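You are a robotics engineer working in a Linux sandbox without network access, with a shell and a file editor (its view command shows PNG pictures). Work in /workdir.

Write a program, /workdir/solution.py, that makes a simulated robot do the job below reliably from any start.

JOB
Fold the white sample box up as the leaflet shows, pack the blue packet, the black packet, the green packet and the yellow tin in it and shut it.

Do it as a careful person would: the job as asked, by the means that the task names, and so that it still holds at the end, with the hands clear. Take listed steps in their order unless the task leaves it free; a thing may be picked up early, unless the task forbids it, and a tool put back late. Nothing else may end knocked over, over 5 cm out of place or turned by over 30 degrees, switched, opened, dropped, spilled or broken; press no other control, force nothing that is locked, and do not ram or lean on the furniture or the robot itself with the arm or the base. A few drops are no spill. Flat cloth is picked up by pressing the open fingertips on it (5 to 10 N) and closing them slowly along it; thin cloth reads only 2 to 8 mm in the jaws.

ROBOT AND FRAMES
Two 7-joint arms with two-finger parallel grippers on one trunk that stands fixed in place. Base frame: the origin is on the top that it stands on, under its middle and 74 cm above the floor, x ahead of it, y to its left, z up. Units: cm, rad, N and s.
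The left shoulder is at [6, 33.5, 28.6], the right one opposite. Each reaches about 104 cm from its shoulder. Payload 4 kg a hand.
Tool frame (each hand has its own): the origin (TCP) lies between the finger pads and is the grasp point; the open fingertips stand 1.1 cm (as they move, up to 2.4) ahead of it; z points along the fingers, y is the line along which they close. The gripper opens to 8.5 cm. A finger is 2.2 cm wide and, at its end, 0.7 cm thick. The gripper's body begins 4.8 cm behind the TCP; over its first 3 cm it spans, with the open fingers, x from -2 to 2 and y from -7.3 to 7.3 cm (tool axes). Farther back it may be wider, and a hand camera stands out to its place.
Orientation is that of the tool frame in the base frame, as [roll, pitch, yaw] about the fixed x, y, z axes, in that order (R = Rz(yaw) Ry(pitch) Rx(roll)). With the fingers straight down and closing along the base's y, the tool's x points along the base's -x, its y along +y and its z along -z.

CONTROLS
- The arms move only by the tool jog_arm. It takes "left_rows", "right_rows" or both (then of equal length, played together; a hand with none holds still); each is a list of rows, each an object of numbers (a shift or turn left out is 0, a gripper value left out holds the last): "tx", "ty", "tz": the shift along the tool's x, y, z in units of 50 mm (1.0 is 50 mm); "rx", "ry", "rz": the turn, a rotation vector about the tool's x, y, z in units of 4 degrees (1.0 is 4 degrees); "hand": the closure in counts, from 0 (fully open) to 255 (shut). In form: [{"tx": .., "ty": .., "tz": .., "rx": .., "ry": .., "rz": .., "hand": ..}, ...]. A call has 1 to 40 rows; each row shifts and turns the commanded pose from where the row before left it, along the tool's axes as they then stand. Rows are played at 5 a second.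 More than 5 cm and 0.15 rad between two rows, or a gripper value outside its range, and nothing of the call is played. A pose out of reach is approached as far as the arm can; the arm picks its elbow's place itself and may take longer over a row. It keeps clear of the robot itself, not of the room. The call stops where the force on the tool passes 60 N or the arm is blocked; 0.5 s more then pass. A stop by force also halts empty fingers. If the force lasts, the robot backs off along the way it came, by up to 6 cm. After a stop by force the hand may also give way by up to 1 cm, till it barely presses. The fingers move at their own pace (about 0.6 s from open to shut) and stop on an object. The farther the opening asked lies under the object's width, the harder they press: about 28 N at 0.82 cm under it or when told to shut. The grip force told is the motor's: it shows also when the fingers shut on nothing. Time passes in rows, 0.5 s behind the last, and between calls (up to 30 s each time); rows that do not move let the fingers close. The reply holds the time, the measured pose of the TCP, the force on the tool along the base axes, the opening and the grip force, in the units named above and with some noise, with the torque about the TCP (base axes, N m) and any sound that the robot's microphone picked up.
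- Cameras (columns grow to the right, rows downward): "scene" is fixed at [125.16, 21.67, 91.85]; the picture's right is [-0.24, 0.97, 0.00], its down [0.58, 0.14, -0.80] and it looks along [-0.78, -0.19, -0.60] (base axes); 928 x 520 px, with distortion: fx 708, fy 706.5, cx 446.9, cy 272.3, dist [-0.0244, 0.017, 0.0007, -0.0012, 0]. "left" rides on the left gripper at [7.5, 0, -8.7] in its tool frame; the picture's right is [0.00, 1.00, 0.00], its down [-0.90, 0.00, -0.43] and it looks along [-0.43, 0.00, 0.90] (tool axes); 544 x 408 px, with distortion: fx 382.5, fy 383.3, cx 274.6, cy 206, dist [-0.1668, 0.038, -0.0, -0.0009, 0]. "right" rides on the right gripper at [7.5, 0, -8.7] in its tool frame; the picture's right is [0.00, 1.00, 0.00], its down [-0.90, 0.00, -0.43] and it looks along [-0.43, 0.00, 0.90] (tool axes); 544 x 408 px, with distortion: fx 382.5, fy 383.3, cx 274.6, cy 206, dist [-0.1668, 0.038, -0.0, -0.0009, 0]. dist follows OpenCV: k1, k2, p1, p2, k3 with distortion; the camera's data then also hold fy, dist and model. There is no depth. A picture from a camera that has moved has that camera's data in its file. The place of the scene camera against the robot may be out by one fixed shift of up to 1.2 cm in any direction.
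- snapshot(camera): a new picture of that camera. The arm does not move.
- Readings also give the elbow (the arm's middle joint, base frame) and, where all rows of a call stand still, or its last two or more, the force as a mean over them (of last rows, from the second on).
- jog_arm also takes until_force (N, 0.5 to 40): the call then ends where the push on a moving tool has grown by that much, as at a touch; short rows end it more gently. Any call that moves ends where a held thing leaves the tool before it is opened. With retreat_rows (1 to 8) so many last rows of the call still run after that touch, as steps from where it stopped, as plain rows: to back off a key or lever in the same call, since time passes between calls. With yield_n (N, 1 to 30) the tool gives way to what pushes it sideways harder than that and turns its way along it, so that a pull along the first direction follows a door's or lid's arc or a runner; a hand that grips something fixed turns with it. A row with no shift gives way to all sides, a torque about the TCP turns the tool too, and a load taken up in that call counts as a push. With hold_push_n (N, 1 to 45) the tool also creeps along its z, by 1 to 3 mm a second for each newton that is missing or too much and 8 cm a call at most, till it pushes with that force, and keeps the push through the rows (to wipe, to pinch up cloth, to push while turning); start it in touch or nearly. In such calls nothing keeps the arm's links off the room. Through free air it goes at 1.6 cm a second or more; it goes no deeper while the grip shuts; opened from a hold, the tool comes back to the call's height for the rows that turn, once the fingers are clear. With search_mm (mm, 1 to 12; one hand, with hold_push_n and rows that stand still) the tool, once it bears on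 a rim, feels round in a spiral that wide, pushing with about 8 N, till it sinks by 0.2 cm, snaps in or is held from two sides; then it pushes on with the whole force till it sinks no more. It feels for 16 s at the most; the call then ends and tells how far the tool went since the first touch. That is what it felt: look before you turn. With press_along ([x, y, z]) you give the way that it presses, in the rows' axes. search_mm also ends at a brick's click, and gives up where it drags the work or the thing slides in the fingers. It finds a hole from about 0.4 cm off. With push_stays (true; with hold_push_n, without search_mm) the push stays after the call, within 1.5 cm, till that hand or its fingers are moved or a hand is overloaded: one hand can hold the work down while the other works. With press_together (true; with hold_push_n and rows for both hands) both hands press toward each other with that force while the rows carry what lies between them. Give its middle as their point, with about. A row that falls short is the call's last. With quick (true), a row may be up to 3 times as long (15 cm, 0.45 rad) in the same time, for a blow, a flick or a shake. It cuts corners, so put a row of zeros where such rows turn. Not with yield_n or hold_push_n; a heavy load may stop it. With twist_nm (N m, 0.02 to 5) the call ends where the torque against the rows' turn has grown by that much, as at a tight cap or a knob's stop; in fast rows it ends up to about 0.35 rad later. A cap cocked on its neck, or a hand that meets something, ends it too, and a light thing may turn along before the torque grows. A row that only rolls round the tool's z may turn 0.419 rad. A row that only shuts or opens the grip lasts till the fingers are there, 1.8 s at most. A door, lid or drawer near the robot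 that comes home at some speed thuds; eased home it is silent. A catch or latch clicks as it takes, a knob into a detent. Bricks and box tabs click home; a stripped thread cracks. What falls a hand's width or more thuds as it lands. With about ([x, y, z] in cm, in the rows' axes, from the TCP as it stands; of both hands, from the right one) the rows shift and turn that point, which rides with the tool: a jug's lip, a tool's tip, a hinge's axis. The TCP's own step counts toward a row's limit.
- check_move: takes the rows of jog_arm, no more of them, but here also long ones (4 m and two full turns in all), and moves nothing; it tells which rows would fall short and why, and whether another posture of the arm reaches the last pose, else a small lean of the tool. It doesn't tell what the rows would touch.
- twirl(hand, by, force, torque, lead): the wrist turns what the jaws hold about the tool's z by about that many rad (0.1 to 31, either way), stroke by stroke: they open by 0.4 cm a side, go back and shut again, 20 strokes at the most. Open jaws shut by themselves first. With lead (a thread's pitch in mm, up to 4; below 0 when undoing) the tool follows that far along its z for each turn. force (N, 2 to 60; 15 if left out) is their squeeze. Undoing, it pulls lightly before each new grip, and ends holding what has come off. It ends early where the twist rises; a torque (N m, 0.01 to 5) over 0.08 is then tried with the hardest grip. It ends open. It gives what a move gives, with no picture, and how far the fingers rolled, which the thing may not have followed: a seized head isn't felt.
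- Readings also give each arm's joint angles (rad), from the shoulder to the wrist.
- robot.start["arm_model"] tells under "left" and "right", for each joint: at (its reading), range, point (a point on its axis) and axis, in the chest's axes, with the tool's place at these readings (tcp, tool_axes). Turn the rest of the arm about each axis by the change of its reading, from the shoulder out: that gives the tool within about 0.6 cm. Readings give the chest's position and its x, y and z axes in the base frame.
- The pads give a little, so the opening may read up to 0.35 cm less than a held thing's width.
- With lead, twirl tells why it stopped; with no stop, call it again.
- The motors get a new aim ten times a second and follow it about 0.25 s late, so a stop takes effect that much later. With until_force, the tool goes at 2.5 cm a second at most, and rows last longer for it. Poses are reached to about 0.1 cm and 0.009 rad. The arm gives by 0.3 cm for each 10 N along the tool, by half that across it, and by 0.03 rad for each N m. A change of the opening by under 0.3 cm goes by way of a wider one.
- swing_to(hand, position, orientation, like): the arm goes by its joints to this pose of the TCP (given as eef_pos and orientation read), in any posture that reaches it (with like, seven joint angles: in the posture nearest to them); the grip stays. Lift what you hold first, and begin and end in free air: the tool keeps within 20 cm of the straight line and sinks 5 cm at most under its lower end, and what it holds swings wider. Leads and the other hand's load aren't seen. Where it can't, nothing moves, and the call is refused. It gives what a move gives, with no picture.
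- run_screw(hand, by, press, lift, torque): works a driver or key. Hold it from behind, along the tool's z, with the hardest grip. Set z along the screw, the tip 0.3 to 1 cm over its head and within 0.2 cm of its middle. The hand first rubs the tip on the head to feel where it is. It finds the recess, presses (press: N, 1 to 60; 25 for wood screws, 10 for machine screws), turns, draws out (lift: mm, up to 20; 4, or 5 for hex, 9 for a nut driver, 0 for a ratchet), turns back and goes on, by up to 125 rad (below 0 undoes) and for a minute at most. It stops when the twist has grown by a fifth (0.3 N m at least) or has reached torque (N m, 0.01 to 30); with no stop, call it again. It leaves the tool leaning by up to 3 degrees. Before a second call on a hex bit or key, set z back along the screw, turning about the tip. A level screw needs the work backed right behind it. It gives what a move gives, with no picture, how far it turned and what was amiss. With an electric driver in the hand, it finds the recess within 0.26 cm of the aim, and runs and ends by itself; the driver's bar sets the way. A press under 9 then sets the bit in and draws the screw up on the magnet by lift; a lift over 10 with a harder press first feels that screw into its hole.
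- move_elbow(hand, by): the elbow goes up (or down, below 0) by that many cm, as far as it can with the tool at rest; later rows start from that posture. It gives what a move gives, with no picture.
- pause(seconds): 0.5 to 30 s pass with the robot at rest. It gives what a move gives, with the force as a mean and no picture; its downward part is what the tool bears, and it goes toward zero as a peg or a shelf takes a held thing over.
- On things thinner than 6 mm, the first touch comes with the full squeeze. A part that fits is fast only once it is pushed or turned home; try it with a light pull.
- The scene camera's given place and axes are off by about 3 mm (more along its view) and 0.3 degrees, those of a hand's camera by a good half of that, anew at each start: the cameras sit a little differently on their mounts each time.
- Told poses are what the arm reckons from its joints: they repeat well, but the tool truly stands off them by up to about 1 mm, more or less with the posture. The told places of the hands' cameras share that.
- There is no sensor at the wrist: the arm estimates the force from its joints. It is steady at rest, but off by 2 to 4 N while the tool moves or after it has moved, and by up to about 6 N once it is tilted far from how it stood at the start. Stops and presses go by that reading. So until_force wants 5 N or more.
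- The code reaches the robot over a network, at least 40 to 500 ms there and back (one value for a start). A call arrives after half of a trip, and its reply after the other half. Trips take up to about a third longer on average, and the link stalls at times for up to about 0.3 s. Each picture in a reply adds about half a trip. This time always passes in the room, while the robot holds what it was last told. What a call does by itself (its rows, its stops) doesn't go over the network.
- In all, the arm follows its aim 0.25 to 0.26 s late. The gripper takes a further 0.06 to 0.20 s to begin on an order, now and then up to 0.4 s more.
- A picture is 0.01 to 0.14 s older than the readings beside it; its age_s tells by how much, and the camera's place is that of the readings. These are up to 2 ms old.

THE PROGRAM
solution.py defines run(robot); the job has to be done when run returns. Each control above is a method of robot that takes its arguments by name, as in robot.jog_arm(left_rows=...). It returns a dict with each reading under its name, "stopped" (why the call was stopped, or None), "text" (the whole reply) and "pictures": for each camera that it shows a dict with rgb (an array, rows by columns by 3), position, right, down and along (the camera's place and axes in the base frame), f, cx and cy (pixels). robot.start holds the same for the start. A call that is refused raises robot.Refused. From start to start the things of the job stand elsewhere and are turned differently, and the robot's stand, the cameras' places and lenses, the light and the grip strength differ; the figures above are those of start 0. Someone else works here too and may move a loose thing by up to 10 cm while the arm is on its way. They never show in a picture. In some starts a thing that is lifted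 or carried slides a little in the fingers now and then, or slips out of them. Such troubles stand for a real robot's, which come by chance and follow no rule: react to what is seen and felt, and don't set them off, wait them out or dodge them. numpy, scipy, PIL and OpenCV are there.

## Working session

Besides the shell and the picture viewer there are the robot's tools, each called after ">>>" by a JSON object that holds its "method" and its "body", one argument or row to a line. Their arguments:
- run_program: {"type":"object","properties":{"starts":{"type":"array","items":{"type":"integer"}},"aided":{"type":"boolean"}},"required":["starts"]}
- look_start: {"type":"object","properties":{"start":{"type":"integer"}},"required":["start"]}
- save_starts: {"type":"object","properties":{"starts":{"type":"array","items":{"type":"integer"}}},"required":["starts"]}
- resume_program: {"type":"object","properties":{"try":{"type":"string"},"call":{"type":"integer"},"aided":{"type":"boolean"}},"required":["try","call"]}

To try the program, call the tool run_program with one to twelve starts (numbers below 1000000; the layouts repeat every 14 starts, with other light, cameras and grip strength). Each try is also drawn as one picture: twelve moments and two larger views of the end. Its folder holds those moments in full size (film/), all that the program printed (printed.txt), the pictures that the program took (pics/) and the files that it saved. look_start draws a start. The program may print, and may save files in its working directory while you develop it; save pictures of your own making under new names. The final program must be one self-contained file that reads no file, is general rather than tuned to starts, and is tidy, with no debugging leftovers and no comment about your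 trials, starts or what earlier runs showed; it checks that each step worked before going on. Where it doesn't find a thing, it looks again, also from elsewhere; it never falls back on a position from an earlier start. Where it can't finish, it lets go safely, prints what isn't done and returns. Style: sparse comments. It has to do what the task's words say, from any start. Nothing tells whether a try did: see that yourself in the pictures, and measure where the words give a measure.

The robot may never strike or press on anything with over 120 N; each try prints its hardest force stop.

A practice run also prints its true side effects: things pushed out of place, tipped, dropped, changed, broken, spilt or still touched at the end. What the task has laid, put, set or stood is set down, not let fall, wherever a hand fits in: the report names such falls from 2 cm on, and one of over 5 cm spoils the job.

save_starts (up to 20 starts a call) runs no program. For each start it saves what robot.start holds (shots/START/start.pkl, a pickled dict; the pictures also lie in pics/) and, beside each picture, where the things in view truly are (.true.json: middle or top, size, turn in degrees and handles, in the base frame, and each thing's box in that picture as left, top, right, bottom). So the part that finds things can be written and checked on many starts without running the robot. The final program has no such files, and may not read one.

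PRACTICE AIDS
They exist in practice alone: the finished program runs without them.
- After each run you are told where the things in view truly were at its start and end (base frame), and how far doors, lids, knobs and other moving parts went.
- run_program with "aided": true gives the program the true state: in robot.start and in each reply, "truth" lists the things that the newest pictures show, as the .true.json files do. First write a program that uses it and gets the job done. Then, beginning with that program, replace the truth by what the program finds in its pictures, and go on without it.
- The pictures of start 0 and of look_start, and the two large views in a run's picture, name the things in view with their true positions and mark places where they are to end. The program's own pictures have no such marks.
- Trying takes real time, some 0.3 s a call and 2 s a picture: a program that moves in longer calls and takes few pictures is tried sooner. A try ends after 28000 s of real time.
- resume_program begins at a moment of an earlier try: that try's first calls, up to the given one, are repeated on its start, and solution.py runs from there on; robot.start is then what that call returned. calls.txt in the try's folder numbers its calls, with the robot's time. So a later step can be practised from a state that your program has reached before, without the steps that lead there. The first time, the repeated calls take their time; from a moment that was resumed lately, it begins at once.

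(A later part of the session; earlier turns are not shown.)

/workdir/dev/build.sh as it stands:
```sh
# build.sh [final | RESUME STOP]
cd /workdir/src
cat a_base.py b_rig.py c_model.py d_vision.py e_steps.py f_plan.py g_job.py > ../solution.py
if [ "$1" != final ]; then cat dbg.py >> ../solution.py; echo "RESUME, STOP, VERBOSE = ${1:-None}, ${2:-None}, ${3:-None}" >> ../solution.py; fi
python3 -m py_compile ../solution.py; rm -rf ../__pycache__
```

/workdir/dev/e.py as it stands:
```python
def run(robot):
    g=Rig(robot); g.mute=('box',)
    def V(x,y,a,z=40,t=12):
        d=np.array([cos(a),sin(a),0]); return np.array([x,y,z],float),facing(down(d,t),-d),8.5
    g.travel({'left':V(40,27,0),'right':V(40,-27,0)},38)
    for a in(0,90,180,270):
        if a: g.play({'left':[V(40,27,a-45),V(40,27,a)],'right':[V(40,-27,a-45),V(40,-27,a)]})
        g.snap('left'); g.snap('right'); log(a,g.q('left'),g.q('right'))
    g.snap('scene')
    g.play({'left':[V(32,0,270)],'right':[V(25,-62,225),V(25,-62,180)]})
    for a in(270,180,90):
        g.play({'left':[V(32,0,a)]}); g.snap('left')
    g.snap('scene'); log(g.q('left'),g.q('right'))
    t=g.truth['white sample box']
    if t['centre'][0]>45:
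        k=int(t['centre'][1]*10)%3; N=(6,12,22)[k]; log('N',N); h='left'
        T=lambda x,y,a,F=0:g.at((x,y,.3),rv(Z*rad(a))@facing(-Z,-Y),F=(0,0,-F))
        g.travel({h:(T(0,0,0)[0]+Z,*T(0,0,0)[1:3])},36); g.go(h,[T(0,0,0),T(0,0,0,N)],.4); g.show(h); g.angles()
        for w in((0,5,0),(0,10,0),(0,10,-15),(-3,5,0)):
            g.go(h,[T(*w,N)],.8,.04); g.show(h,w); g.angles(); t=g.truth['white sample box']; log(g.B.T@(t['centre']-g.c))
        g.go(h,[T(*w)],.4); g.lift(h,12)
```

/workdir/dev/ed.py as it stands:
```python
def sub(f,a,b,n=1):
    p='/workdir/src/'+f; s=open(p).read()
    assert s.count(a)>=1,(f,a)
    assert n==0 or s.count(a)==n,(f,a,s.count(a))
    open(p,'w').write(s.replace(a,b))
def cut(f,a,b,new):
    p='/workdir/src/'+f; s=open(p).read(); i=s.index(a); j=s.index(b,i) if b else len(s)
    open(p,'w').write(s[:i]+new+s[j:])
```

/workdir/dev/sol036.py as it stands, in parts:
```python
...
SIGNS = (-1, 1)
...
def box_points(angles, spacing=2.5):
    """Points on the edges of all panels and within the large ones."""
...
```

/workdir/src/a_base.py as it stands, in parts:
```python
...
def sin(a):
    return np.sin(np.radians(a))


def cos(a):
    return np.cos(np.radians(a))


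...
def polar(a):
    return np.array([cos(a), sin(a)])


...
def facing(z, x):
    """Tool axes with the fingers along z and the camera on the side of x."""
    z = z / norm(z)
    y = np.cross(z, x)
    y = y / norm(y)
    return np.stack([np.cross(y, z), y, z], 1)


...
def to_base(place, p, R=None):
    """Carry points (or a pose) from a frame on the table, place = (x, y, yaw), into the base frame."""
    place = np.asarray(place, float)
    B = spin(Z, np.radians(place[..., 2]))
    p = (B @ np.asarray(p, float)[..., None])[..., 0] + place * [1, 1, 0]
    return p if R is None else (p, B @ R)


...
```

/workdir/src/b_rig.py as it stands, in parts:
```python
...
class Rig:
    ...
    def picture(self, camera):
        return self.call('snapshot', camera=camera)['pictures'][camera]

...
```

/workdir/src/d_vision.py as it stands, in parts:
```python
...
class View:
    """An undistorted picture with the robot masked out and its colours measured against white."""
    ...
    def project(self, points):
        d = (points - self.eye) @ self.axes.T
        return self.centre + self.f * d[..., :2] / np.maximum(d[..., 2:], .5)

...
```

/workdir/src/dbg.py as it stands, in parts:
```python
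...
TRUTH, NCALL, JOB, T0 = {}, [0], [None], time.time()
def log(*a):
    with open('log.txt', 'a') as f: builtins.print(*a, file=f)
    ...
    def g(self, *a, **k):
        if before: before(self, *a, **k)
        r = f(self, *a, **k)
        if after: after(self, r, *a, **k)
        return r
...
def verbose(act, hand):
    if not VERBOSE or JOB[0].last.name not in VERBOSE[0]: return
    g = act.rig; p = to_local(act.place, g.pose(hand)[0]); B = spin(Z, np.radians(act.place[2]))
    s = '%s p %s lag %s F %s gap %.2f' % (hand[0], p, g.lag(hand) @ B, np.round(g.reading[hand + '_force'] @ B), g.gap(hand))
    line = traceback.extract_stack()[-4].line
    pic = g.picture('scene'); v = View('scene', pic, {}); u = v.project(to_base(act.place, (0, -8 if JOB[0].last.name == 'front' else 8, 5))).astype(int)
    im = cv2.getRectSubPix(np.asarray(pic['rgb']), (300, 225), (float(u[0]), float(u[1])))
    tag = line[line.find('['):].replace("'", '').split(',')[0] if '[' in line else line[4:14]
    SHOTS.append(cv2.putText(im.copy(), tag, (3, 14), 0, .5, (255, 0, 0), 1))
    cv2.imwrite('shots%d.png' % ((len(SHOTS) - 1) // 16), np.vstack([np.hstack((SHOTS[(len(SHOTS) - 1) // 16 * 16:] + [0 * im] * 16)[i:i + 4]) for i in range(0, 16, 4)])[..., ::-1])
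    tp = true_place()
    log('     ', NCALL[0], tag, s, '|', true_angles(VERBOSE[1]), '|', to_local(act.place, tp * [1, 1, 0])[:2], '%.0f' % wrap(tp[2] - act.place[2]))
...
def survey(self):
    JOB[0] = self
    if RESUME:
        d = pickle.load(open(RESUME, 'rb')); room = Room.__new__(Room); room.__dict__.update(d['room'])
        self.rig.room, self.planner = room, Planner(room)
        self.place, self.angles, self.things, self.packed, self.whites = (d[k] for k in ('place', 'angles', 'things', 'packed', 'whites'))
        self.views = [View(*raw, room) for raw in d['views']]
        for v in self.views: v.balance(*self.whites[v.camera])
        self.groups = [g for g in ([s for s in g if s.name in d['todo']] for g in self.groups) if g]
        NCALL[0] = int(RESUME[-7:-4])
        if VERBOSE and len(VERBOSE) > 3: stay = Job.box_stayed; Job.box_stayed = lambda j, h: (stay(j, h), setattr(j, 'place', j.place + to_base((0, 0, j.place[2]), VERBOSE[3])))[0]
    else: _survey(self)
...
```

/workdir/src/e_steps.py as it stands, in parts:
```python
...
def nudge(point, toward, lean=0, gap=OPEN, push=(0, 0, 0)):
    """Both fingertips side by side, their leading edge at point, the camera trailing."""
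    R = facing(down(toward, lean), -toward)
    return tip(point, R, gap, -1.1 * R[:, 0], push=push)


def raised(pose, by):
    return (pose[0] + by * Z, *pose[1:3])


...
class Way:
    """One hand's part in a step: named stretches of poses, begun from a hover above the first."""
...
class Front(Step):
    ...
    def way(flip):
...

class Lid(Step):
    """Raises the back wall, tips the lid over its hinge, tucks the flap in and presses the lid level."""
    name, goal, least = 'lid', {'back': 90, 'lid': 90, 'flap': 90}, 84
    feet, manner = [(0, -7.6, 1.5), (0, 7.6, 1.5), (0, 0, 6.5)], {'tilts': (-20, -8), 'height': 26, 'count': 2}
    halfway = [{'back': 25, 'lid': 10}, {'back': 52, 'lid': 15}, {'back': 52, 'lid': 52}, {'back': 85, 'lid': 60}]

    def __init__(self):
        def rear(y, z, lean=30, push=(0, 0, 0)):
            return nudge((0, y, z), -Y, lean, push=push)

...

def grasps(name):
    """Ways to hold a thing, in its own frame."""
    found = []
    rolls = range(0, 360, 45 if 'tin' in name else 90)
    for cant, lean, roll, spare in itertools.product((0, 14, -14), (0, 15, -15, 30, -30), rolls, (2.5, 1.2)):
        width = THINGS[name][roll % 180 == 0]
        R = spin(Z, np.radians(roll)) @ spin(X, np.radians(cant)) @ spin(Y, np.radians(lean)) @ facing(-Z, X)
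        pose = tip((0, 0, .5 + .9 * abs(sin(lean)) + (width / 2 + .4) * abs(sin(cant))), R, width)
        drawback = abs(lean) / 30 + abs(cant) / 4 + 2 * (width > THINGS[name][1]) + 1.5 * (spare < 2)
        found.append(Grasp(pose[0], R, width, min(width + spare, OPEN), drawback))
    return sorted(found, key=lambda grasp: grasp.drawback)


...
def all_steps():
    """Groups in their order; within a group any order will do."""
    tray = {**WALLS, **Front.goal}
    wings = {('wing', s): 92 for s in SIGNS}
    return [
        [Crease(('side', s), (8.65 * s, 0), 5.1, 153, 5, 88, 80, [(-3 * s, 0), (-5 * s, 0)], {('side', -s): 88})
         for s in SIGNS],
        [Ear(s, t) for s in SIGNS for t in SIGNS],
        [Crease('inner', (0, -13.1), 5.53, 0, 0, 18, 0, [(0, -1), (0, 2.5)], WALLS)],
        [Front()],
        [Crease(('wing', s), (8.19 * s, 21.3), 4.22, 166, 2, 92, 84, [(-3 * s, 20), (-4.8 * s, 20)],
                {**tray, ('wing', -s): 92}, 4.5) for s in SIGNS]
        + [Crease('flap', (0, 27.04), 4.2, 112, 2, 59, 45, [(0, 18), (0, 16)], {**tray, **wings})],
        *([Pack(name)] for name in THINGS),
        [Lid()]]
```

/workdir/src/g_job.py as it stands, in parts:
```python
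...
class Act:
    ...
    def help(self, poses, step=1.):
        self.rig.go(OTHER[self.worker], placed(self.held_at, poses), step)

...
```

View /workdir/runs/040_start7/shots0.png

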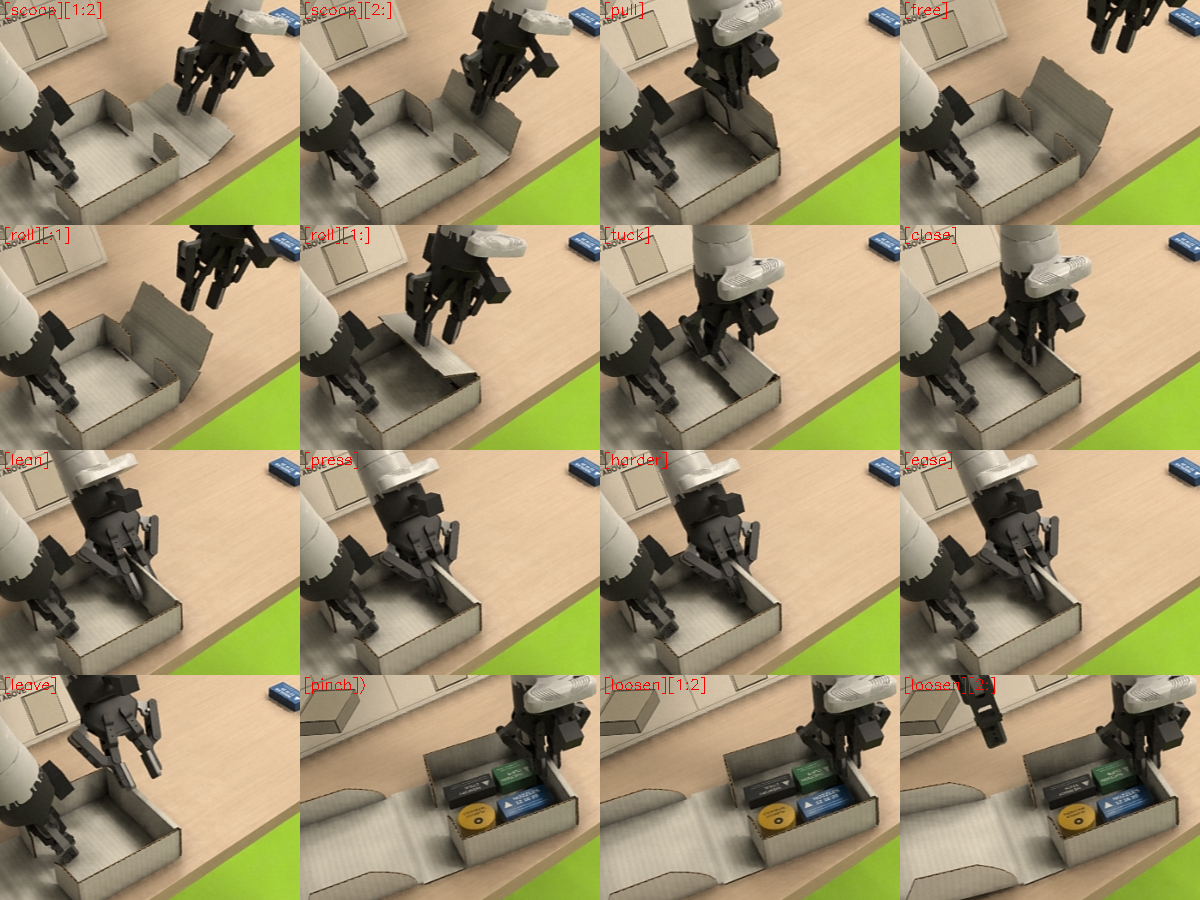

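```bash
cd /workdir/src && cat d_vision.py
```

```text
# ---------------------------------------------------------------- seeing

GRID_ORIGIN, GRID_SHAPE = np.array([-30., -90.]), (130, 180)
WOOD = np.array([.11, -.11])  # log(red/green), log(blue/green) of light wood against white
GROUND = np.dstack([*(np.indices(GRID_SHAPE) + GRID_ORIGIN[:, None, None]), np.zeros(GRID_SHAPE)])


def ramp(value, start, end):
    return np.clip((value - start) / (end - start), 0, 1)


def fill(mask, outline, label=1):
    cv2.fillConvexPoly(mask, np.round(np.clip(outline, -2e4, 2e4) * 16).astype(np.int32), label, cv2.LINE_8, 4)


def grow(mask, by):
    return cv2.distanceTransform((mask == 0).astype(np.uint8), cv2.DIST_L2, 5) <= by


def on_grid(outlines):
    mask = np.zeros(GRID_SHAPE, np.uint8)
    for outline in outlines:
        fill(mask, cv2.convexHull((outline[:, :2] - GRID_ORIGIN)[:, ::-1].astype(np.float32))[:, 0])
    return mask > 0


def from_grid(grid, points):
    return ndimage.map_coordinates(grid, np.moveaxis(points[..., :2] - GRID_ORIGIN, -1, 0), order=1, mode='nearest')


class View:
    """An undistorted picture with the robot masked out and its colours measured against white."""

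    def __init__(self, camera, picture, bodies, room=None):
        self.camera, self.eye = camera, np.array(picture['position'], float)
        self.axes = np.array([picture[k] for k in ('right', 'down', 'along')], float)
        rgb = cv2.GaussianBlur(np.asarray(picture['rgb'], np.float32), (0, 0), .8)
        self.shape = rgb.shape[:2]
        self.centre, self.f = np.array([picture['cx'], picture['cy']]), picture['f'] * .94
        lens = [np.array([[fx, 0, self.centre[0]], [0, fy, self.centre[1]], [0, 0, 1]])
                for fx, fy in ((picture['f'], picture.get('fy', picture['f'])), (self.f, self.f))]
        rgb = cv2.undistort(rgb, lens[0], np.array(picture.get('dist', [0] * 5), float), None, lens[1])
        self.bright = rgb.max(-1)
        self.chroma = np.log((rgb[..., ::2] + 6) / (rgb[..., 1:2] + 6))
        dip = cv2.morphologyEx(self.bright, cv2.MORPH_BLACKHAT, np.ones((9, 9), np.uint8))
        self.valid = ndimage.binary_erosion(self.bright > 0, iterations=2) & ~self.robot_mask(bodies)
        self.open = self.valid & ~room.hides(self) if room else self.valid
        self.lines = cv2.GaussianBlur(dip / (dip + self.bright + 20) * self.open, (0, 0), 1)

    def robot_mask(self, bodies):
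        mask = np.zeros(self.shape, np.uint8)
        for hand, centres in bodies.items():
            count = 6 if hand == self.camera else len(RADII)
            for centre, radius in zip(centres[:count], RADII):
                depth = (centre - self.eye) @ self.axes[2]
                if depth > radius + 1:
                    cv2.circle(mask, tuple(int(c) for c in self.project(centre)),
                               int(self.f * (radius + (.35 if hand == self.camera else 1.5)) / depth), 1, -1)
        return mask > 0

    def balance(self, white, level):
        """warm is 0 on card and 1 on the table top; tint is the colour across that direction."""
        self.level = level
        relative = (self.chroma - white) / (WOOD @ WOOD)
        self.warm, self.tint = relative @ WOOD, relative @ [-WOOD[1], WOOD[0]]
        self.lit = ramp(self.bright / level, .2, .35)
        off_white = np.hypot(np.maximum(self.warm, -.5 * self.warm), .7 * self.tint)
        self.card = ((1 - 2 * ramp(off_white, .3, .7)) * self.lit * self.open).astype(np.float32)
        self.shaded_card = np.maximum(self.card, -.25 * ramp(self.bright / level, .6, .8) * (self.card < 0), dtype=np.float32)
        self.table = (self.warm > .5) & (self.warm < 2.2) & (abs(self.tint) < .6) & (self.lit > .5) & self.valid

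    def project(self, points):
        d = (points - self.eye) @ self.axes.T
        return self.centre + self.f * d[..., :2] / np.maximum(d[..., 2:], .5)

    def sample(self, image, points):
        uv = self.project(points).astype(np.float32)
        return cv2.remap(image.astype(np.float32), uv[..., 0], uv[..., 1], cv2.INTER_LINEAR)

    def box_mask(self, place, shape):
        """1 on the box, 2 on outer faces that stand up: the table's light tints those."""
        mask, eye = np.zeros(self.shape, np.uint8), to_local(place, self.eye)
        faces = [(mid, normal, np.sign((eye - mid[0]) @ normal)) for mid, normal in shape.values()]
        for label in (1, 2):
            for mid, normal, side in faces:
                if label == 1 + (side < 0 and normal[2] > -.5):
                    fill(mask, self.project(to_base(place, mid + normal * CARD / 2 * side)), label)
        return mask

    def thing_mask(self, name, place):
        mask = np.zeros(self.shape, np.uint8)
        fill(mask, cv2.convexHull(self.project(solid(name, place)).astype(np.float32))[:, 0])
        return mask

    def colour(self, name):
        """How well each pixel has the colour of a thing, 0 to 1."""
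        warm, tint = self.warm, self.tint
        if 'blue' in name:
            likeness = ramp(-warm, .6, 1.3) * ramp(warm / np.minimum(tint, -.01), .9, 1.5)
        elif 'green' in name:
            likeness = ramp(-tint, .6, 1.2) * ramp(-warm / np.maximum(-tint, .01), -.35, -.15) * ramp(warm - tint, 0, .3)
        elif 'yellow' in name:
            likeness = ramp(warm, 1.7, 2.3) * ramp(tint / np.maximum(warm, .01), -1.15, -.9) * ramp(-tint, .3, .6)
        else:
            return ramp(self.bright / self.level, .62, .42) * ramp(np.hypot(warm, tint), .9, .6) * self.valid
        return likeness * ramp(self.bright / self.level, .12, .22) * self.valid


def guess_white(views):
    """A camera's white and its brightness, from the pair of colours that white things and wood make."""
    chroma = np.concatenate([v.chroma[v.valid & (v.bright > 90)][::5] for v in views])
    bright = np.concatenate([v.bright[v.valid & (v.bright > 90)][::5] for v in views])
    counts = ndimage.gaussian_filter(np.histogram2d(*chroma.T, 80, [(-.4, .4)] * 2, weights=bright ** 3)[0], 1.5)
    wood = np.roll(counts, np.round(-100 * WOOD).astype(int), (0, 1))
    white = np.array(np.unravel_index((np.sqrt(counts) * wood).argmax(), counts.shape)) / 100 - .395
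    return white, np.percentile(bright[norm(chroma - white) < .06], 80)


def climb(score, start, steps, rounds):
    """Pattern search with halving steps."""
    at, steps = np.array(start, float), np.array(steps, float)
    best = score(at)
    for _ in range(rounds):
        for _ in range(8):
            before = best
            for move in np.r_[np.diag(steps), -np.diag(steps)]:
                value = score(at + move) if move.any() else best
                if value > best:
                    at, best = at + move, value
            if best == before:
                break
        steps /= 2
    return at, best


def overlap(image, mask):
    return cv2.mean(image, mask)[0] * cv2.countNonZero(mask)


def search(evidence, outlines, yaws, rim):
    """Per grid cell, the best match of a shape against its rim, and the yaw of that match."""
    half = int(max(norm(o[:, :2]).max() for o in outlines) + rim) + 2
    scores = []
    for yaw in yaws:
        mask = np.zeros((8 * half + 4, 8 * half + 4), np.uint8)
        for outline in outlines:
            fill(mask, to_base((half + .375, half + .375, yaw), outline)[:, 1::-1] * 4)
        ring = grow(mask > 0, 4 * rim) & (mask == 0)
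        kernel = cv2.resize((mask / mask.sum() - ring / ring.sum()), (2 * half + 1,) * 2, interpolation=cv2.INTER_AREA)
        scores.append(cv2.filter2D(evidence.astype(float), -1, 16 * kernel, borderType=cv2.BORDER_CONSTANT))
    return np.max(scores, 0), np.array(yaws)[np.argmax(scores, 0)]


def peaks(scores, yaws, count, spacing):
    scores = scores.copy()
    for _ in range(count):
        cell = np.unravel_index(scores.argmax(), GRID_SHAPE)
        yield np.r_[GROUND[cell][:2], yaws[cell]]
        scores[norm(GROUND - GROUND[cell]) < spacing] = -9


def mosaic(views, image, height):
    seen = sum(v.sample(v.valid, GROUND + height * Z) for v in views)
    return sum(v.sample(image(v), GROUND + height * Z) for v in views) / (seen + .3)


def weight(view, place):
    """Makes pixel counts comparable between views; the hands' cameras are the better calibrated."""
    return (norm(view.eye - place * [1, 1, 0]) / view.f) ** 2 * (.15 if view.camera == 'scene' else 1)


def fit_box(views, place, angles, loose=(), step=1.):
    """Fits the box's silhouette and cut edges: its place, the angles of the hinges named in loose, and a score."""
    weights = [weight(v, place) for v in views]
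    angles, expected, middle = dict(angles), angles, box_middle(angles)

    def covered(at, shape):
        masks = [v.box_mask(at, shape) for v in views]
        return sum(w * (overlap(v.card, mask & 1) + overlap(v.shaded_card, mask & 2))
                   for v, w, mask in zip(views, weights, masks))

    def slide(at, first, rounds):
        shape = panels(angles)

        def placed(move):
            yaw = at[2] + move[2]
            return np.r_[(to_base(at, middle + [*move[:2], 0]) - to_base((0, 0, yaw), middle))[:2], yaw]
        return placed(climb(lambda move: covered(placed(move), shape), (0, 0, 0), first * np.array([1, 1, 3]), rounds)[0])

    def rate(name, angle):
        shape = panels({**angles, name: angle})
        edge = edge_points(shape[name][0], .25)
        edge = to_base(place, edge[edge[:, 2] > max(edge[:, 2].max() - 1.2, 1.5)])
        lines = sum(v.sample(v.lines, edge[None]).sum() for v in views if v.camera != 'scene' and len(edge))
        return covered(place, shape) + .5 * lines - .01 * abs(angle - expected.get(name, 0))

    for _ in range(4):
        place, before = slide(place, step, int(np.log2(step / .05)) + 1), dict(angles)
        for name in loose:
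            coarse = max(range(0, 106, 3), key=lambda a: rate(name, a))
            angles[name] = max(range(coarse - 2, coarse + 3), key=lambda a: rate(name, a))
        if all(abs(angles[name] - before.get(name, 0)) < 6 for name in loose):
            break
    place = slide(place, .2, 3) if loose else place
    return place, angles, covered(place, panels(angles))


def box_match(views, place, angles):
    """Share of the outline that the pictures confirm, and the area of card that they show."""
    shape, good, total, area = panels(angles), 0, 1e-6, 0
    for v in views:
        labels, w = v.box_mask(place, shape), weight(v, place)
        mask, px = labels > 0, v.f / norm(v.eye - place * [1, 1, 0])
        inside, outside = grow(~mask, 1.5 * px) & ~grow(~mask, .3 * px), grow(mask, 1.5 * px) & ~grow(mask, .3 * px)
        votes = np.r_[v.card[inside & (labels == 1)], -v.card[outside]]
        good, total, area = good + w * votes[votes > 0].sum(), total + w * abs(votes).sum(), area + w * (v.card[mask] > 0).sum()
    return good / total, area


def find_box(views, angles, where=True, yaws=range(0, 360, 5)):
    outlines = [mid for mid, _ in panels(angles).values()]
    scores, yaws = search(mosaic(views, lambda v: v.card, CARD), outlines, yaws, 3)
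    fits = [fit_box(views, place, angles)[0] for place in peaks(np.where(where, scores, -9), yaws, 3, 5)]
    return max(fits, key=lambda place: box_match(views, place, angles)[0])


def displaced(a, b):
    return max(norm(a[:2] - b[:2]), abs(wrap(a[2] - b[2])) / 5)


def in_view(views, name, place):
    return [v for v in views if v.sample(v.valid, solid(name, place)[None]).mean() > .85]


def thing_evidence(view, name, box):
    """Positive on the thing's colour and on glare, negative on table, box and other colours."""
    colour = view.colour(name)
    grey = ramp(np.hypot(np.maximum(view.warm, -.5 * view.warm), view.tint), .6, .35) * view.valid
    glare = grey * ~grow(view.box_mask(box[0], panels(box[1])) > 0, 2)
    plain = view.valid * ramp(view.bright / view.level, .12, .25)
    return np.maximum(colour, .4 * glare) - plain * (1 - np.maximum(colour, glare)), colour


def fit_thing(views, name, place, box, step=.8):
    """Returns the fitted place and how well shape and colour agree, 0 to 1."""
    place = np.array(place, float)
    views = in_view(views, name, place)
    if not views:
        return place, 0
    maps = [thing_evidence(v, name, box) for v in views]
    images, weights = [m[0].astype(np.float32) for m in maps], [weight(v, place) for v in views]

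    def score(at):
        return sum(w * overlap(image, v.thing_mask(name, at)) for v, image, w in zip(views, images, weights))
    turns = (0,) if 'tin' in name else (0, 45, 90, 135)
    place = max((climb(score, place + [0, 0, t], (step, step, 12 * ('tin' not in name)), 2) for t in turns),
                key=lambda fit: fit[1])[0]
    place = climb(score, place, (.2, .2, 3 * ('tin' not in name)), 3)[0]
    marks = []
    for v, (image, colour) in zip(views, maps):
        mask, px = v.thing_mask(name, place) > 0, v.f / norm(v.eye - place * [1, 1, 0])
        ring = grow(mask, 1.2 * px) & ~grow(mask, .4 * px)
        inside, around = (cv2.mean(np.dstack([image > 0, image > .2, colour]), m.astype(np.uint8)) for m in (mask, ring))
        marks.append((inside[0] - around[1], inside[2]))
    shape, colour = np.average(marks, 0, weights)
    return place, shape * ramp(colour, 0, .25)


def find_thing(views, name, box, where):
    """The best match for a thing among the grid cells in where."""
    def image(v):
        evidence, colour = thing_evidence(v, name, box)
        return np.maximum(evidence, 0) * .5 + colour
    scores, yaws = search(mosaic(views, image, 1.2), [solid(name, np.zeros(3))[:len(footprint(name))]],
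                          range(0, 180, 30), 2)
    remote = norm(GROUND[..., :2] - box[0][:2]) / 400
    fits = [fit_thing(views, name, place, box) for place in peaks(scores - remote - 9 * ~where, yaws, 4, 5)]
    fits = [(place, quality * (from_grid(grow(where, 1) * 1., place[None])[0] > .5)) for place, quality in fits]
    return max(fits, key=lambda fit: fit[1] - norm(fit[0][:2] - box[0][:2]) / 300)


class Room:
    """What stands around the work. Space is free where a camera saw table or floor through it."""
    LEVELS = np.arange(0, 29, 2.)

    def __init__(self, views, blank, things):
        shape = panels({})
        cleared = grow(on_grid([to_base(blank, mid) for mid, _ in shape.values()]), 1.5)
        cleared |= grow(on_grid([solid(*thing) for thing in things.items()]), 2.5)
        vivid = np.concatenate([np.arctan2(v.tint, v.warm)[v.valid & (np.hypot(v.warm, v.tint) > 2.5)] for v in views])
        hue = np.median(vivid)
        floors = [v.valid & (np.hypot(v.warm, v.tint) > 2) & (abs(np.arctan2(v.tint, v.warm) - hue) < .25) for v in views]
        bare = []
        for v, floor in zip(views, floors):
            card = v.box_mask(blank, shape) > 0
            rim = grow(card, 9) & ~grow(card, 4) & v.valid
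            if (~(v.table | floor) & rim).sum() > .06 * rim.sum():
                card[:] = False
            seen = v.table | floor | card & (v.card > 0)
            bare.append(ndimage.binary_erosion(ndimage.binary_closing(seen, iterations=3), iterations=2))
        columns = from_columns(GROUND) < 1.5
        table = sum(v.sample(v.table, GROUND) > .5 for v in views)
        floor = sum(v.sample(floor, GROUND) > .5 for v, floor in zip(views, floors))
        labels = ndimage.label(ndimage.binary_opening((table > 2 * floor) | cleared & (floor == 0), iterations=2))[0]
        top = labels == np.bincount(labels[cleared & (labels > 0)]).argmax()
        self.top = on_grid([GROUND[top]]) & (floor <= table)
        self.inland = ndimage.distance_transform_edt(self.top) - ndimage.distance_transform_edt(~self.top)
        layers = []
        for z in self.LEVELS:
            hidden = sum(v.sample(image, GROUND + z * Z) > .5 for v, image in zip(views, bare)) == 0
            if z == 0:
                hidden = ndimage.binary_opening(hidden & ~cleared & ~columns & (self.inland > -3), np.ones((2, 2)))
            else:
                hidden &= grow(layers[-1], 1.5) & ~columns & ~(cleared & (z < 9))
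            layers.append(hidden)
        self.solid = np.dstack(layers)
        self.roomy = (ndimage.uniform_filter(layers[0] * 1., 13) < .45) & (self.inland > -1) & ~columns
        self.distance = ndimage.distance_transform_edt(~self.solid, sampling=(1, 1, 2))

    def free(self, points):
        """Distance to the nearest fixed thing other than the table top and the robot."""
        index = np.concatenate([points[..., :2] - GRID_ORIGIN, points[..., 2:] / 2], -1)
        distance = ndimage.map_coordinates(self.distance, np.moveaxis(index, -1, 0), order=1, mode='nearest')
        return np.hypot(distance, np.maximum(points[..., 2] - self.LEVELS[-1], 0))

    def clearance(self, centres):
        own = from_columns(centres[..., :-1, :]) - RADII[:-1]
        return np.minimum((self.free(centres) - RADII).min(-1), own.min(-1))

    def hides(self, view):
        """Pixels that show a fixed thing or the robot's stand."""
        v, u = np.mgrid[3.5:view.shape[0]:8, 3.5:view.shape[1]:8]
        rays = np.dstack([(u - view.centre[0]) / view.f, (v - view.centre[1]) / view.f, 1 + 0 * u]) @ view.axes
        heights = np.arange(.5, min(view.eye[2], 60), 1.5)[:, None, None, None]
        points = view.eye + rays * (heights - view.eye[2]) / np.minimum(rays[..., 2:], -.05)
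        hit = (np.minimum(self.free(points), from_columns(points)) < .8).any(0)
        return cv2.resize(hit.astype(np.uint8), view.shape[::-1], interpolation=cv2.INTER_NEAREST) > 0
```

```bash
cd /workdir/src && cat f_plan.py; cat ../dev/ed.py; rm -f e.py
```

```text
# ---------------------------------------------------------------- choosing hands and places

ENOUGH, AMPLE = .7, 2.5
Choice = namedtuple('Choice', 'step work hand helper')


def spread(points, places):
    c, s = cos(places[:, 2:]), sin(places[:, 2:])
    x, y, z = np.asarray(points, float).T
    return np.stack([places[:, :1] + c * x - s * y, places[:, 1:2] + s * x + c * y, z + 0 * c], -1)


def touching(things, points, places):
    """Per place of the box, which of the things lie at these points."""
    world = spread(points[points[:, 2] < 2.5], places)
    return np.array([from_thing(name, at, world).min(1, initial=9) < 1.2 for name, at in things.items()],
                    bool).reshape(len(things), len(places)).T


def is_flat(angles):
    return max(angles.get(('side', s), 0) for s in SIGNS) <= 60


def grips(angles):
    """Ways to take hold of the box: by a standing wall or, while it is flat, by pressing on it."""
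    found = []
    walls = [(name, s) for name, s in itertools.product([('side', -1), ('side', 1), 'front'], SIGNS)
             if angles.get(name, 0) > 60]
    for name, flip in walls:
        _, out, distance, _ = PANELS[name]
        along, lean = np.cross(out, Z), 90 - min(angles[name], 90)
        thick, inset = (1, .33) if name == 'front' else (CARD, 0)
        for slant in (0, 25, -25):
            R = spin(out * cos(lean) - Z * sin(lean), np.radians(slant)) @ facing(down(-out, lean), flip * along)
            pose = tip(out * (distance - inset + 2.6 * sin(lean)) + 2.7 * Z, R, thick, grip=3.5)
            found.append(Way(abs(slant) / 50, take=[pose], hold=[(*pose[:2], thick - .8)]))
    if is_flat(angles):
        for spot, lean, turn in itertools.product(((0, 3), (0, -5), (0, 11)), (0, 20), range(0, 360, 90)):
            back = np.r_[polar(turn), 0]
            touch = tip((*spot, CARD + 1.1 * sin(lean)), facing(down(-back, lean), back), 6)
            found.append(Way(lean / 40 + abs(spot[1] - 3) / 16, take=[raised(touch, .8)], hold=[(*touch[:3], -14 * Z)]))
    return found


class Planner:
    def __init__(self, room):
        self.room, self.doubts = room, Counter()

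    def reach(self, hand, poses, places, roll_limit=3.3):
        """An arm's leeway in poses that are given in a frame at each of the places, and its balls."""
        centres, q = (np.stack(part, 1) for part in zip(*(balls(hand, *to_base(places, *pose[:2]), pose[2])
                                                          for pose in poses)))
        roll = abs(np.unwrap(q[..., 6], axis=1))
        return np.minimum.reduce([joint_margin(q), self.room.clearance(centres), (roll_limit - roll) * 6]).min(1), centres

    def footing(self, feet, places):
        feet = np.array(feet, float)
        return (from_grid(self.room.inland, spread(feet, places)) - feet[:, 2]).min(1) + ENOUGH

    def box_leeway(self, points, places):
        world = spread(points, places)
        return np.minimum(self.room.free(world).min(1), from_columns(world[:, points[:, 2] > 1]).min(1, initial=9))

    def rate(self, step, places, angles):
        """A mark for the best way to do a step at each place (below 0: none), and that way."""
        marks, choices = np.full(len(places), -9.), [None] * len(places)
        limit = np.minimum(self.footing([*step.feet, (*box_middle(angles)[:2], 3)], places), AMPLE)
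        for work, hand in itertools.product(step.works, HANDS):
            live = np.flatnonzero((limit >= ENOUGH) & (marks < limit - .2))
            margin, centres = self.reach(hand, work.keys, places[live])
            margin = np.minimum(margin, limit[live])
            for helper in work.helpers:
                choice = Choice(step, work, hand, helper)
                drawback = .3 * (work.drawback + (helper.drawback if helper else 0)) + .4 * self.doubts[choice]
                some = np.flatnonzero((margin >= ENOUGH) & (margin - drawback > marks[live] + .1))
                both = self.with_helper(choice, places[live[some]], centres[some], margin[some]) if helper else margin[some]
                mark = np.where(both >= ENOUGH, np.maximum(both - drawback, 0), -9)
                for i, value in zip(live[some], mark):
                    if value > marks[i]:
                        marks[i], choices[i] = value, choice
        live = np.flatnonzero(marks >= 0)
        free = self.box_leeway(step.sweep(angles), places[live])
        marks[live] = np.where(free >= ENOUGH, np.minimum(marks[live], free), -9)
        return marks, choices

    def with_helper(self, choice, places, worker, margin):
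        own, helper = self.reach(OTHER[choice.hand], choice.helper.keys, places)
        margin = np.minimum.reduce([margin, own, self.footing([(*choice.helper.foot, 2)], places)])
        for some in np.array_split(np.flatnonzero(margin >= ENOUGH), len(margin) // 500 + 1):
            a, b = worker[some, :, None], helper[some, None]
            between = np.minimum(apart(a, b, ARM), apart(a, b, HAND, ARM)).min((1, 2))
            margin[some] = np.minimum(margin[some], between - 1)
        return margin

    def choose(self, steps, place, angles):
        rated = [self.rate(step, place[None], angles) for step in steps]
        marks, choices = max(rated, key=lambda r: r[0][0])
        return choices[0] if marks[0] >= 0 else None

    def ways_about(self, place, angles, things):
        """The places that the box can be slid to, each with its cost, its forerunner and the grips that reach it."""
        ways = grips(angles)
        turns = 1 if is_flat(angles) else 36
        axes = [np.arange(low + (at - low) % 2, high, 2) for at, low, high in zip(place, (-10, -70), (80, 70))]
        cells = np.stack(np.meshgrid(*axes, place[2] + 10 * np.arange(turns), indexing='ij'), -1)
        places, here = cells.reshape(-1, 3), norm(cells - place).argmin()
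        footing = self.footing([(*box_middle(angles)[:2], 4), (0, 0, 3)], places)
        keep = np.flatnonzero(footing >= min(footing[here], ENOUGH))
        points = box_points(angles, 3.5)
        free = self.box_leeway(points, places[keep])
        passable = free >= min(free[keep == here][0] - .05, 1.2)
        keep, free = keep[passable], free[passable]
        options = list(itertools.product(ways, HANDS))
        held = np.array([self.reach(hand, way['take'], places[keep], 3)[0] >= ENOUGH for way, hand in options]).T
        usable = held.any(1) | (keep == here)
        keep, free, held = keep[usable], free[usable], held[usable]
        toll = (1 + 3 * ramp(free, 3, .5) + .5 * touching(things, points, places[keep]).sum(1)
                + ramp(from_columns(spread(points, places[keep])).min(1), 0, -2))
        number = np.full(len(places), -1)
        number[keep] = np.arange(len(keep))
        number = np.pad(number.reshape(cells.shape[:3]), ((1, 1), (1, 1), (0, 0)), constant_values=-1)
        edges = []
        for move in itertools.product((-1, 0, 1), (-1, 0, 1), (0, 1) if turns > 1 else (0,)):
            other = np.roll(number, move, (0, 1, 2))
            a, b = number[(number >= 0) & (other >= 0)], other[(number >= 0) & (other >= 0)]
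            shared = (held[a] & held[b]).any(1)
            edges.append(np.c_[a, b, norm(np.multiply(move, (1, 1, 1.3))) * (toll[a] + toll[b])][shared])
        a, b, length = np.concatenate(edges).T
        graph = sparse.csr_matrix((length, (a.astype(int), b.astype(int))), (len(keep),) * 2)
        cost, before = dijkstra(graph, False, np.flatnonzero(keep == here)[0], True)
        return places[keep], cost, before, held, options

    def worth(self, groups, places, angles, things, floor):
        """How much of the remaining work can be done at each place."""
        value, live = np.zeros(len(places)), np.arange(len(places))
        for rank, group in enumerate(groups):
            marks = np.array([self.rate(step, places[live], angles)[0] for step in group])
            for step, good in zip(group, marks >= floor):
                zone = np.r_[step.works[0].low()[::3], box_points(angles, 3.5)]
                value[live[good]] -= touching(things, zone, places[live[good]]).sum(1) * 5 / len(group)
            value[live] += np.where(marks >= floor, 10 + 6 * marks, 0).sum(0)
            if rank == 0:
                value[(marks < floor).all(0)] = -np.inf
            live = live[(marks >= floor).all(0)]
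            angles = {**angles, **{k: a for step in group for k, a in step.goal.items()}}
        return value

    def relocation(self, groups, place, angles, things):
        """The first slide toward a place where the work can go on: hand, grip and the places on the way."""
        places, cost, before, held, options = self.ways_about(place, angles, things)
        near = np.argsort(cost)[1:np.isfinite(cost).sum()]
        for floor in (1.2, 0):
            value = (self.worth(groups, places[near], angles, things, floor) - cost[near] / 2
                     - np.maximum(22 - places[near, 0], 0))
            if np.isfinite(value).any():
                break
        need(np.isfinite(value).any(), 'there is no place where the arms can do the next fold')
        path = [near[value.argmax()]]
        while before[path[0]] >= 0:
            path.insert(0, before[path[0]])
        turns = np.unwrap(places[path, 2], period=360)
        return np.c_[places[path, :2], turns], held[path], options

    def viewpoint(self, focus, height, tilts, liking):
        """A hand and a pose for a picture of a point; liking(hand, pose) decides among those within reach."""
        options = []
        for hand, azimuth, (rank, tilt) in itertools.product(HANDS, range(0, 360, 20), enumerate(tilts)):
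            out = np.r_[polar(azimuth), 0]
            R = facing(down(out, tilt), out)
            pose = focus + height * (Z + out * np.tan(np.radians(21 - tilt))) - R @ (7.5, 0, -8.7), R, OPEN
            margin = self.reach(hand, [pose], np.zeros((1, 3)), 2.9)[0][0]
            sight = np.linspace(focus + 3 * Z, pose[0], 12)
            if margin > 1.5:
                clear = min(from_columns(sight).min(), self.room.free(sight).min(), 8)
                options.append((liking(hand, pose) - rank + clear / 2 + min(margin, 5) / 3, hand, pose))
        need(options, 'no hand can get a look')
        return max(options, key=lambda option: option[0])[1:]

    def can_hold(self, hand, grasp, gap, places, obstacles):
        pose = grasp.p, grasp.R, gap
        margin, centres = self.reach(hand, [raised(pose, 7), pose], places, 3.1)
        near = (obstacles.query(centres[:, 1, HAND])[0] - RADII[HAND]).min(1)
        margin = np.minimum(np.minimum(margin, near + 1), AMPLE)
        return np.where(margin >= ENOUGH, margin, -np.inf)

    def transfer(self, name, source, targets, merits, obstacles, worst):
        """The best hand, grasp and target for moving a thing, or None."""
        best, found = -np.inf, None
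        for grasp, hand in itertools.product(grasps(name), HANDS):
            drawback = grasp.drawback + self.doubts[name, hand, grasp.R.tobytes()]
            if grasp.drawback > worst or AMPLE + merits.max(initial=-np.inf) - drawback <= best:
                continue
            take = self.can_hold(hand, grasp, grasp.opening, source[None], obstacles)[0]
            live = np.flatnonzero(take + merits - drawback > best)
            if len(live):
                put = self.can_hold(hand, grasp, grasp.width + .8, targets[live], obstacles)
                value = np.minimum(take, put) + merits[live] - drawback
                if value.max() > best:
                    best, found = value.max(), (hand, grasp, targets[live[value.argmax()]])
        return found
def sub(f,a,b,n=1):
    p='/workdir/src/'+f; s=open(p).read()
    assert s.count(a)>=1,(f,a)
    assert n==0 or s.count(a)==n,(f,a,s.count(a))
    open(p,'w').write(s.replace(a,b))
def cut(f,a,b,new):
    p='/workdir/src/'+f; s=open(p).read(); i=s.index(a); j=s.index(b,i) if b else len(s)
    open(p,'w').write(s[:i]+new+s[j:])
```

```bash
cd /workdir/src && cat > /tmp/e.py <<'EOF'
exec(open('../dev/ed.py').read())
cut('e_steps.py', 'class Lid(Step):', 'def grasps(name):', '''def rear(y, z, push=(0, 0, 0)):
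    return nudge((0, y, z), -Y, 30, push=push)


def fore(y, z, lean=0, push=(0, 0, 0)):
    return nudge((0, y, z), Y, lean, push=push)


def front_pinches():
    return [[pinch] + [(*pinch[:2], .45)] * 3
            for pinch in (tip((0, -7.33, 2.6), facing(-Z, flip * X), 1, grip=3.5) for flip in SIGNS)]


class Back(Step):
    """Swings the lid up by the root of its flap, so that it comes to rest high enough to get under it."""
    name, goal, least, feet, focus = 'back', {'back': 27}, 18, [(0, -7.6, 1.5), (0, 7.6, 1.5)], (0, 14)

    def __init__(self):
        def swing(a):
            end = [7.66, .15] + 5.11 * polar(.78 * a) + 14.27 * polar(a)
            return rear(*(end + (1.6 + a / 100) * polar(a + 64)), -(Y * cos(a) + Z * sin(a)))

        work = Way(near=[rear(30, 1.6), rear(28.4, 1.6)], swing=[swing(a) for a in (0, 5, 12, 22, 35, 50, 65, 80)],
                   leave=[swing(a) for a in (65, 50, 35)] + [rear(28, 11)])
        work.helpers = [Way(pinch=pinch, leave=pinch[:1] * 3) for pinch in front_pinches()]
        self.works = [work]

    def sweep(self, angles):
        return np.concatenate([box_points({**angles, 'back': a, 'lid': a / 4}) for a in (0, 32, 64)])

    def perform(self, act, way):
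        act.help(act.other['pinch'])
        act.work(way['near'], .7)
        act.work(way['swing'], 1.2)
        act.rig.wait(2)
        act.work(way['leave'], 1.2)
        act.help(act.other['leave'])


class Lid(Step):
    """Raises the back wall, tips the lid over its hinge, tucks the flap in and presses the lid level."""
    name, goal, least = 'lid', {'back': 90, 'lid': 90, 'flap': 90}, 84
    feet, manner = [(0, -7.6, 1.5), (0, 7.6, 1.5), (0, 0, 6.5)], {'tilts': (-20, -8), 'height': 26, 'count': 2}
    halfway = [{'back': 52, 'lid': 15}, {'back': 52, 'lid': 52}, {'back': 85, 'lid': 60}]

    def __init__(self):
        def on_lid(a, s):
            return [7.66, 5.26] + s * polar(90 + a) + .15 * polar(a)

        def on_flap(short, a):
            return [7.66, 5.26] + 14.27 * polar(180 - short) + 2.2 * polar(180 - short + a) + .15 * polar(90 - short + a)

        work = Way(
            up=[rear(*p) for p in ((29, 4), (24.8, 4), (23.5, 6), (20.5, 10.3), (16, 14), (12.8, 14.3), (10, 11.5),
                                   (7.9, 8.6))],
            wait=[rear(9.5, 8.4)],
            start=[rear(*on_lid(a, 3.5), -3 * Y) for a in (5, 20)],
            tip=[rear(*on_lid(a, 3.5), -3 * Y) for a in (35, 45)] + [rear(*on_lid(60, 3.2), -3 * Y - 2 * Z)],
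            pin=[rear(*on_lid(60, 1), -3 * Y - f * Z) for f in (6, 13)],
            leave=[rear(*on_lid(60, 1)), rear(9, 9)])
        work.helpers = [Way(
            pinch=pinch,
            let_go=pinch[:1] * 3 + [raised(pinch[0], 5), (pinch[0][0] + 5 * Z - 6 * Y, *pinch[0][1:3]), fore(-13, 7)],
            stop=[fore(-12, 2), fore(-7.85, 2)],
            duck=[fore(-7.85, 2.5, 30)],
            reach=[fore(-12, 4, 30), fore(-12, 14, 15), fore(*on_flap(30, 59) + [-.7, 1.3], 15)],
            tuck=[fore(*on_flap(*pair), 15) for pair in ((30, 59), (26, 80), (22, 100), (17, 105), (12, 102))],
            over=[fore(-8, 7, 15), fore(-8, 11, 10), fore(-3, 11, 5)],
            press=[fore(-3, 7), fore(-3, 5.3, 0, -2 * Z)],
            leave=[fore(-3, 6.2), fore(-3, 10)]) for pinch in front_pinches()]
        self.works = [work]

    def sweep(self, angles):
        return np.concatenate([box_points({**angles, 'back': a, 'lid': b}) for a, b in ((25, 0), (55, 10), (90, 0))])

    def perform(self, act, way):
        other = act.other
        act.help(other['pinch'])
        act.work(way['up'], 1.2)
        act.rig.wait(2)
        act.work(way['wait'])
        act.help(other['let_go'], 3)
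        act.help(other['stop'], 1.2)
        act.work(way['start'], .6)
        act.help(other['duck'], .6)
        act.work(way['tip'], .6)
        act.work(way['pin'], .4)
        act.help(other['reach'], 2)
        act.help(other['tuck'], .4)
        act.help(other['over'], 1.2)
        act.help(other['press'], .5)
        act.rig.wait(3)
        act.work(way['leave'], .5)
        act.help(other['leave'][:1], .3)
        act.help(other['leave'][1:], 2)


''')
sub('e_steps.py', "        [Lid()]]", "        [Back()],\n        [Lid()]]")
sub('dbg.py', "pic = g.picture('scene'); v = View('scene', pic, {}); u = v.project(to_base(act.place, (0, -8 if JOB[0].last.name == 'front' else 8, 5))).astype(int)",
 "pic = g.picture('scene'); v = View('scene', pic, {}); u = v.project(to_base(act.place, (0, -8 if JOB[0].last.name == 'front' else 16 if JOB[0].last.name == 'back' else 3, 8))).astype(int)")
EOF
python3 /tmp/e.py && sh ../dev/build.sh "'/workdir/runs/040_start7/state318.pkl'" None "(('back','lid'),('front','side','inner','top'),3)"; head -c 600 ../runs/040_start7/calls.txt; sed -n 316,324p ../runs/040_start7/calls.txt | cut -c1-120
```

```text
1 9.0 s jog_arm
2 17.0 s jog_arm
3 17.1 s snapshot
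4 17.2 s snapshot
5 20.5 s jog_arm
6 20.6 s snapshot
7 20.8 s snapshot
8 21.0 s snapshot
9 27.9 s jog_arm
10 28.0 s snapshot
11 28.2 s snapshot
12 31.3 s jog_arm
13 31.4 s snapshot
14 31.6 s snapshot
15 35.7 s jog_arm
16 35.8 s snapshot
17 36.0 s snapshot
18 36.1 s snapshot
19 39.6 s jog_arm
20 40.9 s move_elbow
21 41.0 s snapshot
22 41.2 s snapshot
23 59.4 s jog_arm
24 59.5 s snapshot
25 65.7 s jog_arm
26 65.8 s snapshot
27 69.5 s jog_arm
28 69.6 s snapshot
29 72.6 s jog_arm
30 72.7 s snapshot
31 76.2 s jog_arm
32 76.3 s snapshot
33 85.7 s jo316 800.8 s jog_arm
317 805.3 s jog_arm
318 805.4 s snapshot
319 811.5 s jog_arm
320 811.6 s snapshot
321 815.7 s jog_arm
322 815.8 s snapshot
323 820.5 s jog_arm
324 820.6 s snapshot
```

```bash
cd /workdir/src && python3 - <<'EOF'
import re
s=open('dbg.py').read()
s=s.replace("self.groups = [g for g in ([s for s in g if s.name in d['todo']] for g in self.groups) if g]","self.groups = [g for g in ([s for s in g if s.name in d['todo'] + ['back'] * ('back' not in self.angles)] for g in self.groups) if g]")
open('dbg.py','w').write(s)
EOF
sh ../dev/build.sh "'/workdir/runs/040_start7/state318.pkl'" None "(('back','lid'),('front','side','inner','top'),3)"
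```

```text
(no output)
```

```bash
cd /workdir/src && python3 - <<'EOF'
s=open('dbg.py').read()
s=s.replace("""    if RESUME:
        d = pickle""","""    global RESUME
    if isinstance(RESUME, list):
        def when(r): return float(open('/workdir/runs/%s/calls.txt' % r[0]).read().split('\\n')[r[1] - 1].split()[1])
        RESUME = '/workdir/runs/%s/state%03d.pkl' % min(RESUME, key=lambda r: abs(when(r) - self.rig.reading['clock']))
        log(RESUME)
    if RESUME:
        d = pickle""")
open('dbg.py','w').write(s)
EOF
grep -n "FOLD lid\|SLIDE" ../runs/040_start4/log.txt | tail -5; sh ../dev/build.sh "[('040_start7',318),('040_start10',414)]" None "(('back','lid'),('front','side','inner','top'),3)"
```

```text
67:[436 1207s 989r] SLIDE right [-9.  0.  5.] 0.0 to [ 43.4 -26.3 152. ] 6
68:[445 1234s 1016r] FOLD lid right 0 0
91:[503 1362s 1194r] FOLD lid right 0 0
114:[563 1497s 1366r] FOLD lid right 0 0
116:[568 1517s 1380r] FOLD lid right 0 0
```

>>> {"method": "resume_program", "body": {
  "try": "040_start7",
  "call": 318,
  "aided": true
}}

```text
start 7: the program ran to its end; ended at 949 s after 72 calls; force stops 0; side effects: none; picture: runs/041_start7/film.png
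truly, at the start (base frame, cm): white sample box middle [52.2, 13.5, 0.2], turned 177.0 degrees; blue packet middle [45.0, 42.5, 1.0], turned 176.0 degrees; white sample box inside top [52.2, 13.3, 0.3], turned 177.0 degrees; black packet middle [42.9, 56.3, 0.9], turned 22.0 degrees; green packet middle [53.5, 51.1, 1.0], turned 156.0 degrees; yellow tin middle [61.8, 44.5, 0.9], turned -1.0 degrees; white sample box right back ear middle [40.5, 3.9, 0.2], turned to 0.0 degrees (shut 90.0, open 0.0); leaflet middle [16.5, -5.2, 13.3], turned 90.0 degrees; white sample box right lid wing middle [41.1, -6.2, 0.2], turned to 0.0 degrees (shut 90.0, open 0.0); white sample box right side middle [41.0, 14.0, 0.2], turned to -0.0 degrees (shut 90.0, open 0.0); white sample box back wall middle [51.7, 3.3, 0.2], turned to -0.0 degrees (shut 90.0, open 0.0); white sample box lid middle [51.2, -6.4, 0.2], turned to -0.0 degrees (shut 90.0, open 0.0); white sample box inner wall middle [53.0, 29.4, 0.2], turned to -0.0 degrees (shut 90.0, open 0.0); white sample box right front ear middle [41.5, 24.3, 0.2], turned to -0.0 degrees (shut 90.0, open 0.0); white sample box wall top middle [52.9, 26.6, 0.2], turned to -0.0 degrees (shut 90.0, open 0.0); white sample box lid flap middle [50.8, -15.6, 0.2], turned to 0.0 degrees (shut 90.0, open 0.0)
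truly, at the end (base frame, cm): white sample box middle [53.4, -4.7, 0.2], turned 166.0 degrees; black nozzle holder middle [37.0, -43.0, 2.6], turned -90.0 degrees; red suction cup middle [43.0, -34.0, 0.9], turned -90.0 degrees; green seal ring middle [49.0, -43.0, 1.5], turned -90.0 degrees; seal rest middle [49.0, -43.0, 0.8], turned 90.0 degrees; grey end plate middle [41.0, -64.0, 1.8], turned 90.0 degrees
truly, parts that move: white sample box right back ear turns from 90 (shut) to 0 (open) degrees: 0 at the start, -27.9 to 153.4 on the way, 89.5 at the end; white sample box right lid wing turns from 90 (shut) to 0 (open) degrees: 0 at the start, 0 to 169.2 on the way, 94.9 at the end; white sample box right side turns from 90 (shut) to 0 (open) degrees: -0 at the start, -0 to 146.8 on the way, 89.4 at the end; white sample box back wall turns from 90 (shut) to 0 (open) degrees: -0 at the start, -0.5 to 90.5 on the way, 89 at the end; white sample box lid turns from 90 (shut) to 0 (open) degrees: -0 at the start, -0 to 92.7 on the way, 92.7 at the end; white sample box inner wall turns from 90 (shut) to 0 (open) degrees: -0 at the start, -0 to 121.3 on the way, 98.2 at the end; white sample box right front ear turns from 90 (shut) to 0 (open) degrees: -0 at the start, -27.9 to 154.6 on the way, 89.6 at the end; white sample box wall top turns from 90 (shut) to 0 (open) degrees: -0 at the start, -0 to 84.6 on the way, 80.9 at the end
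```

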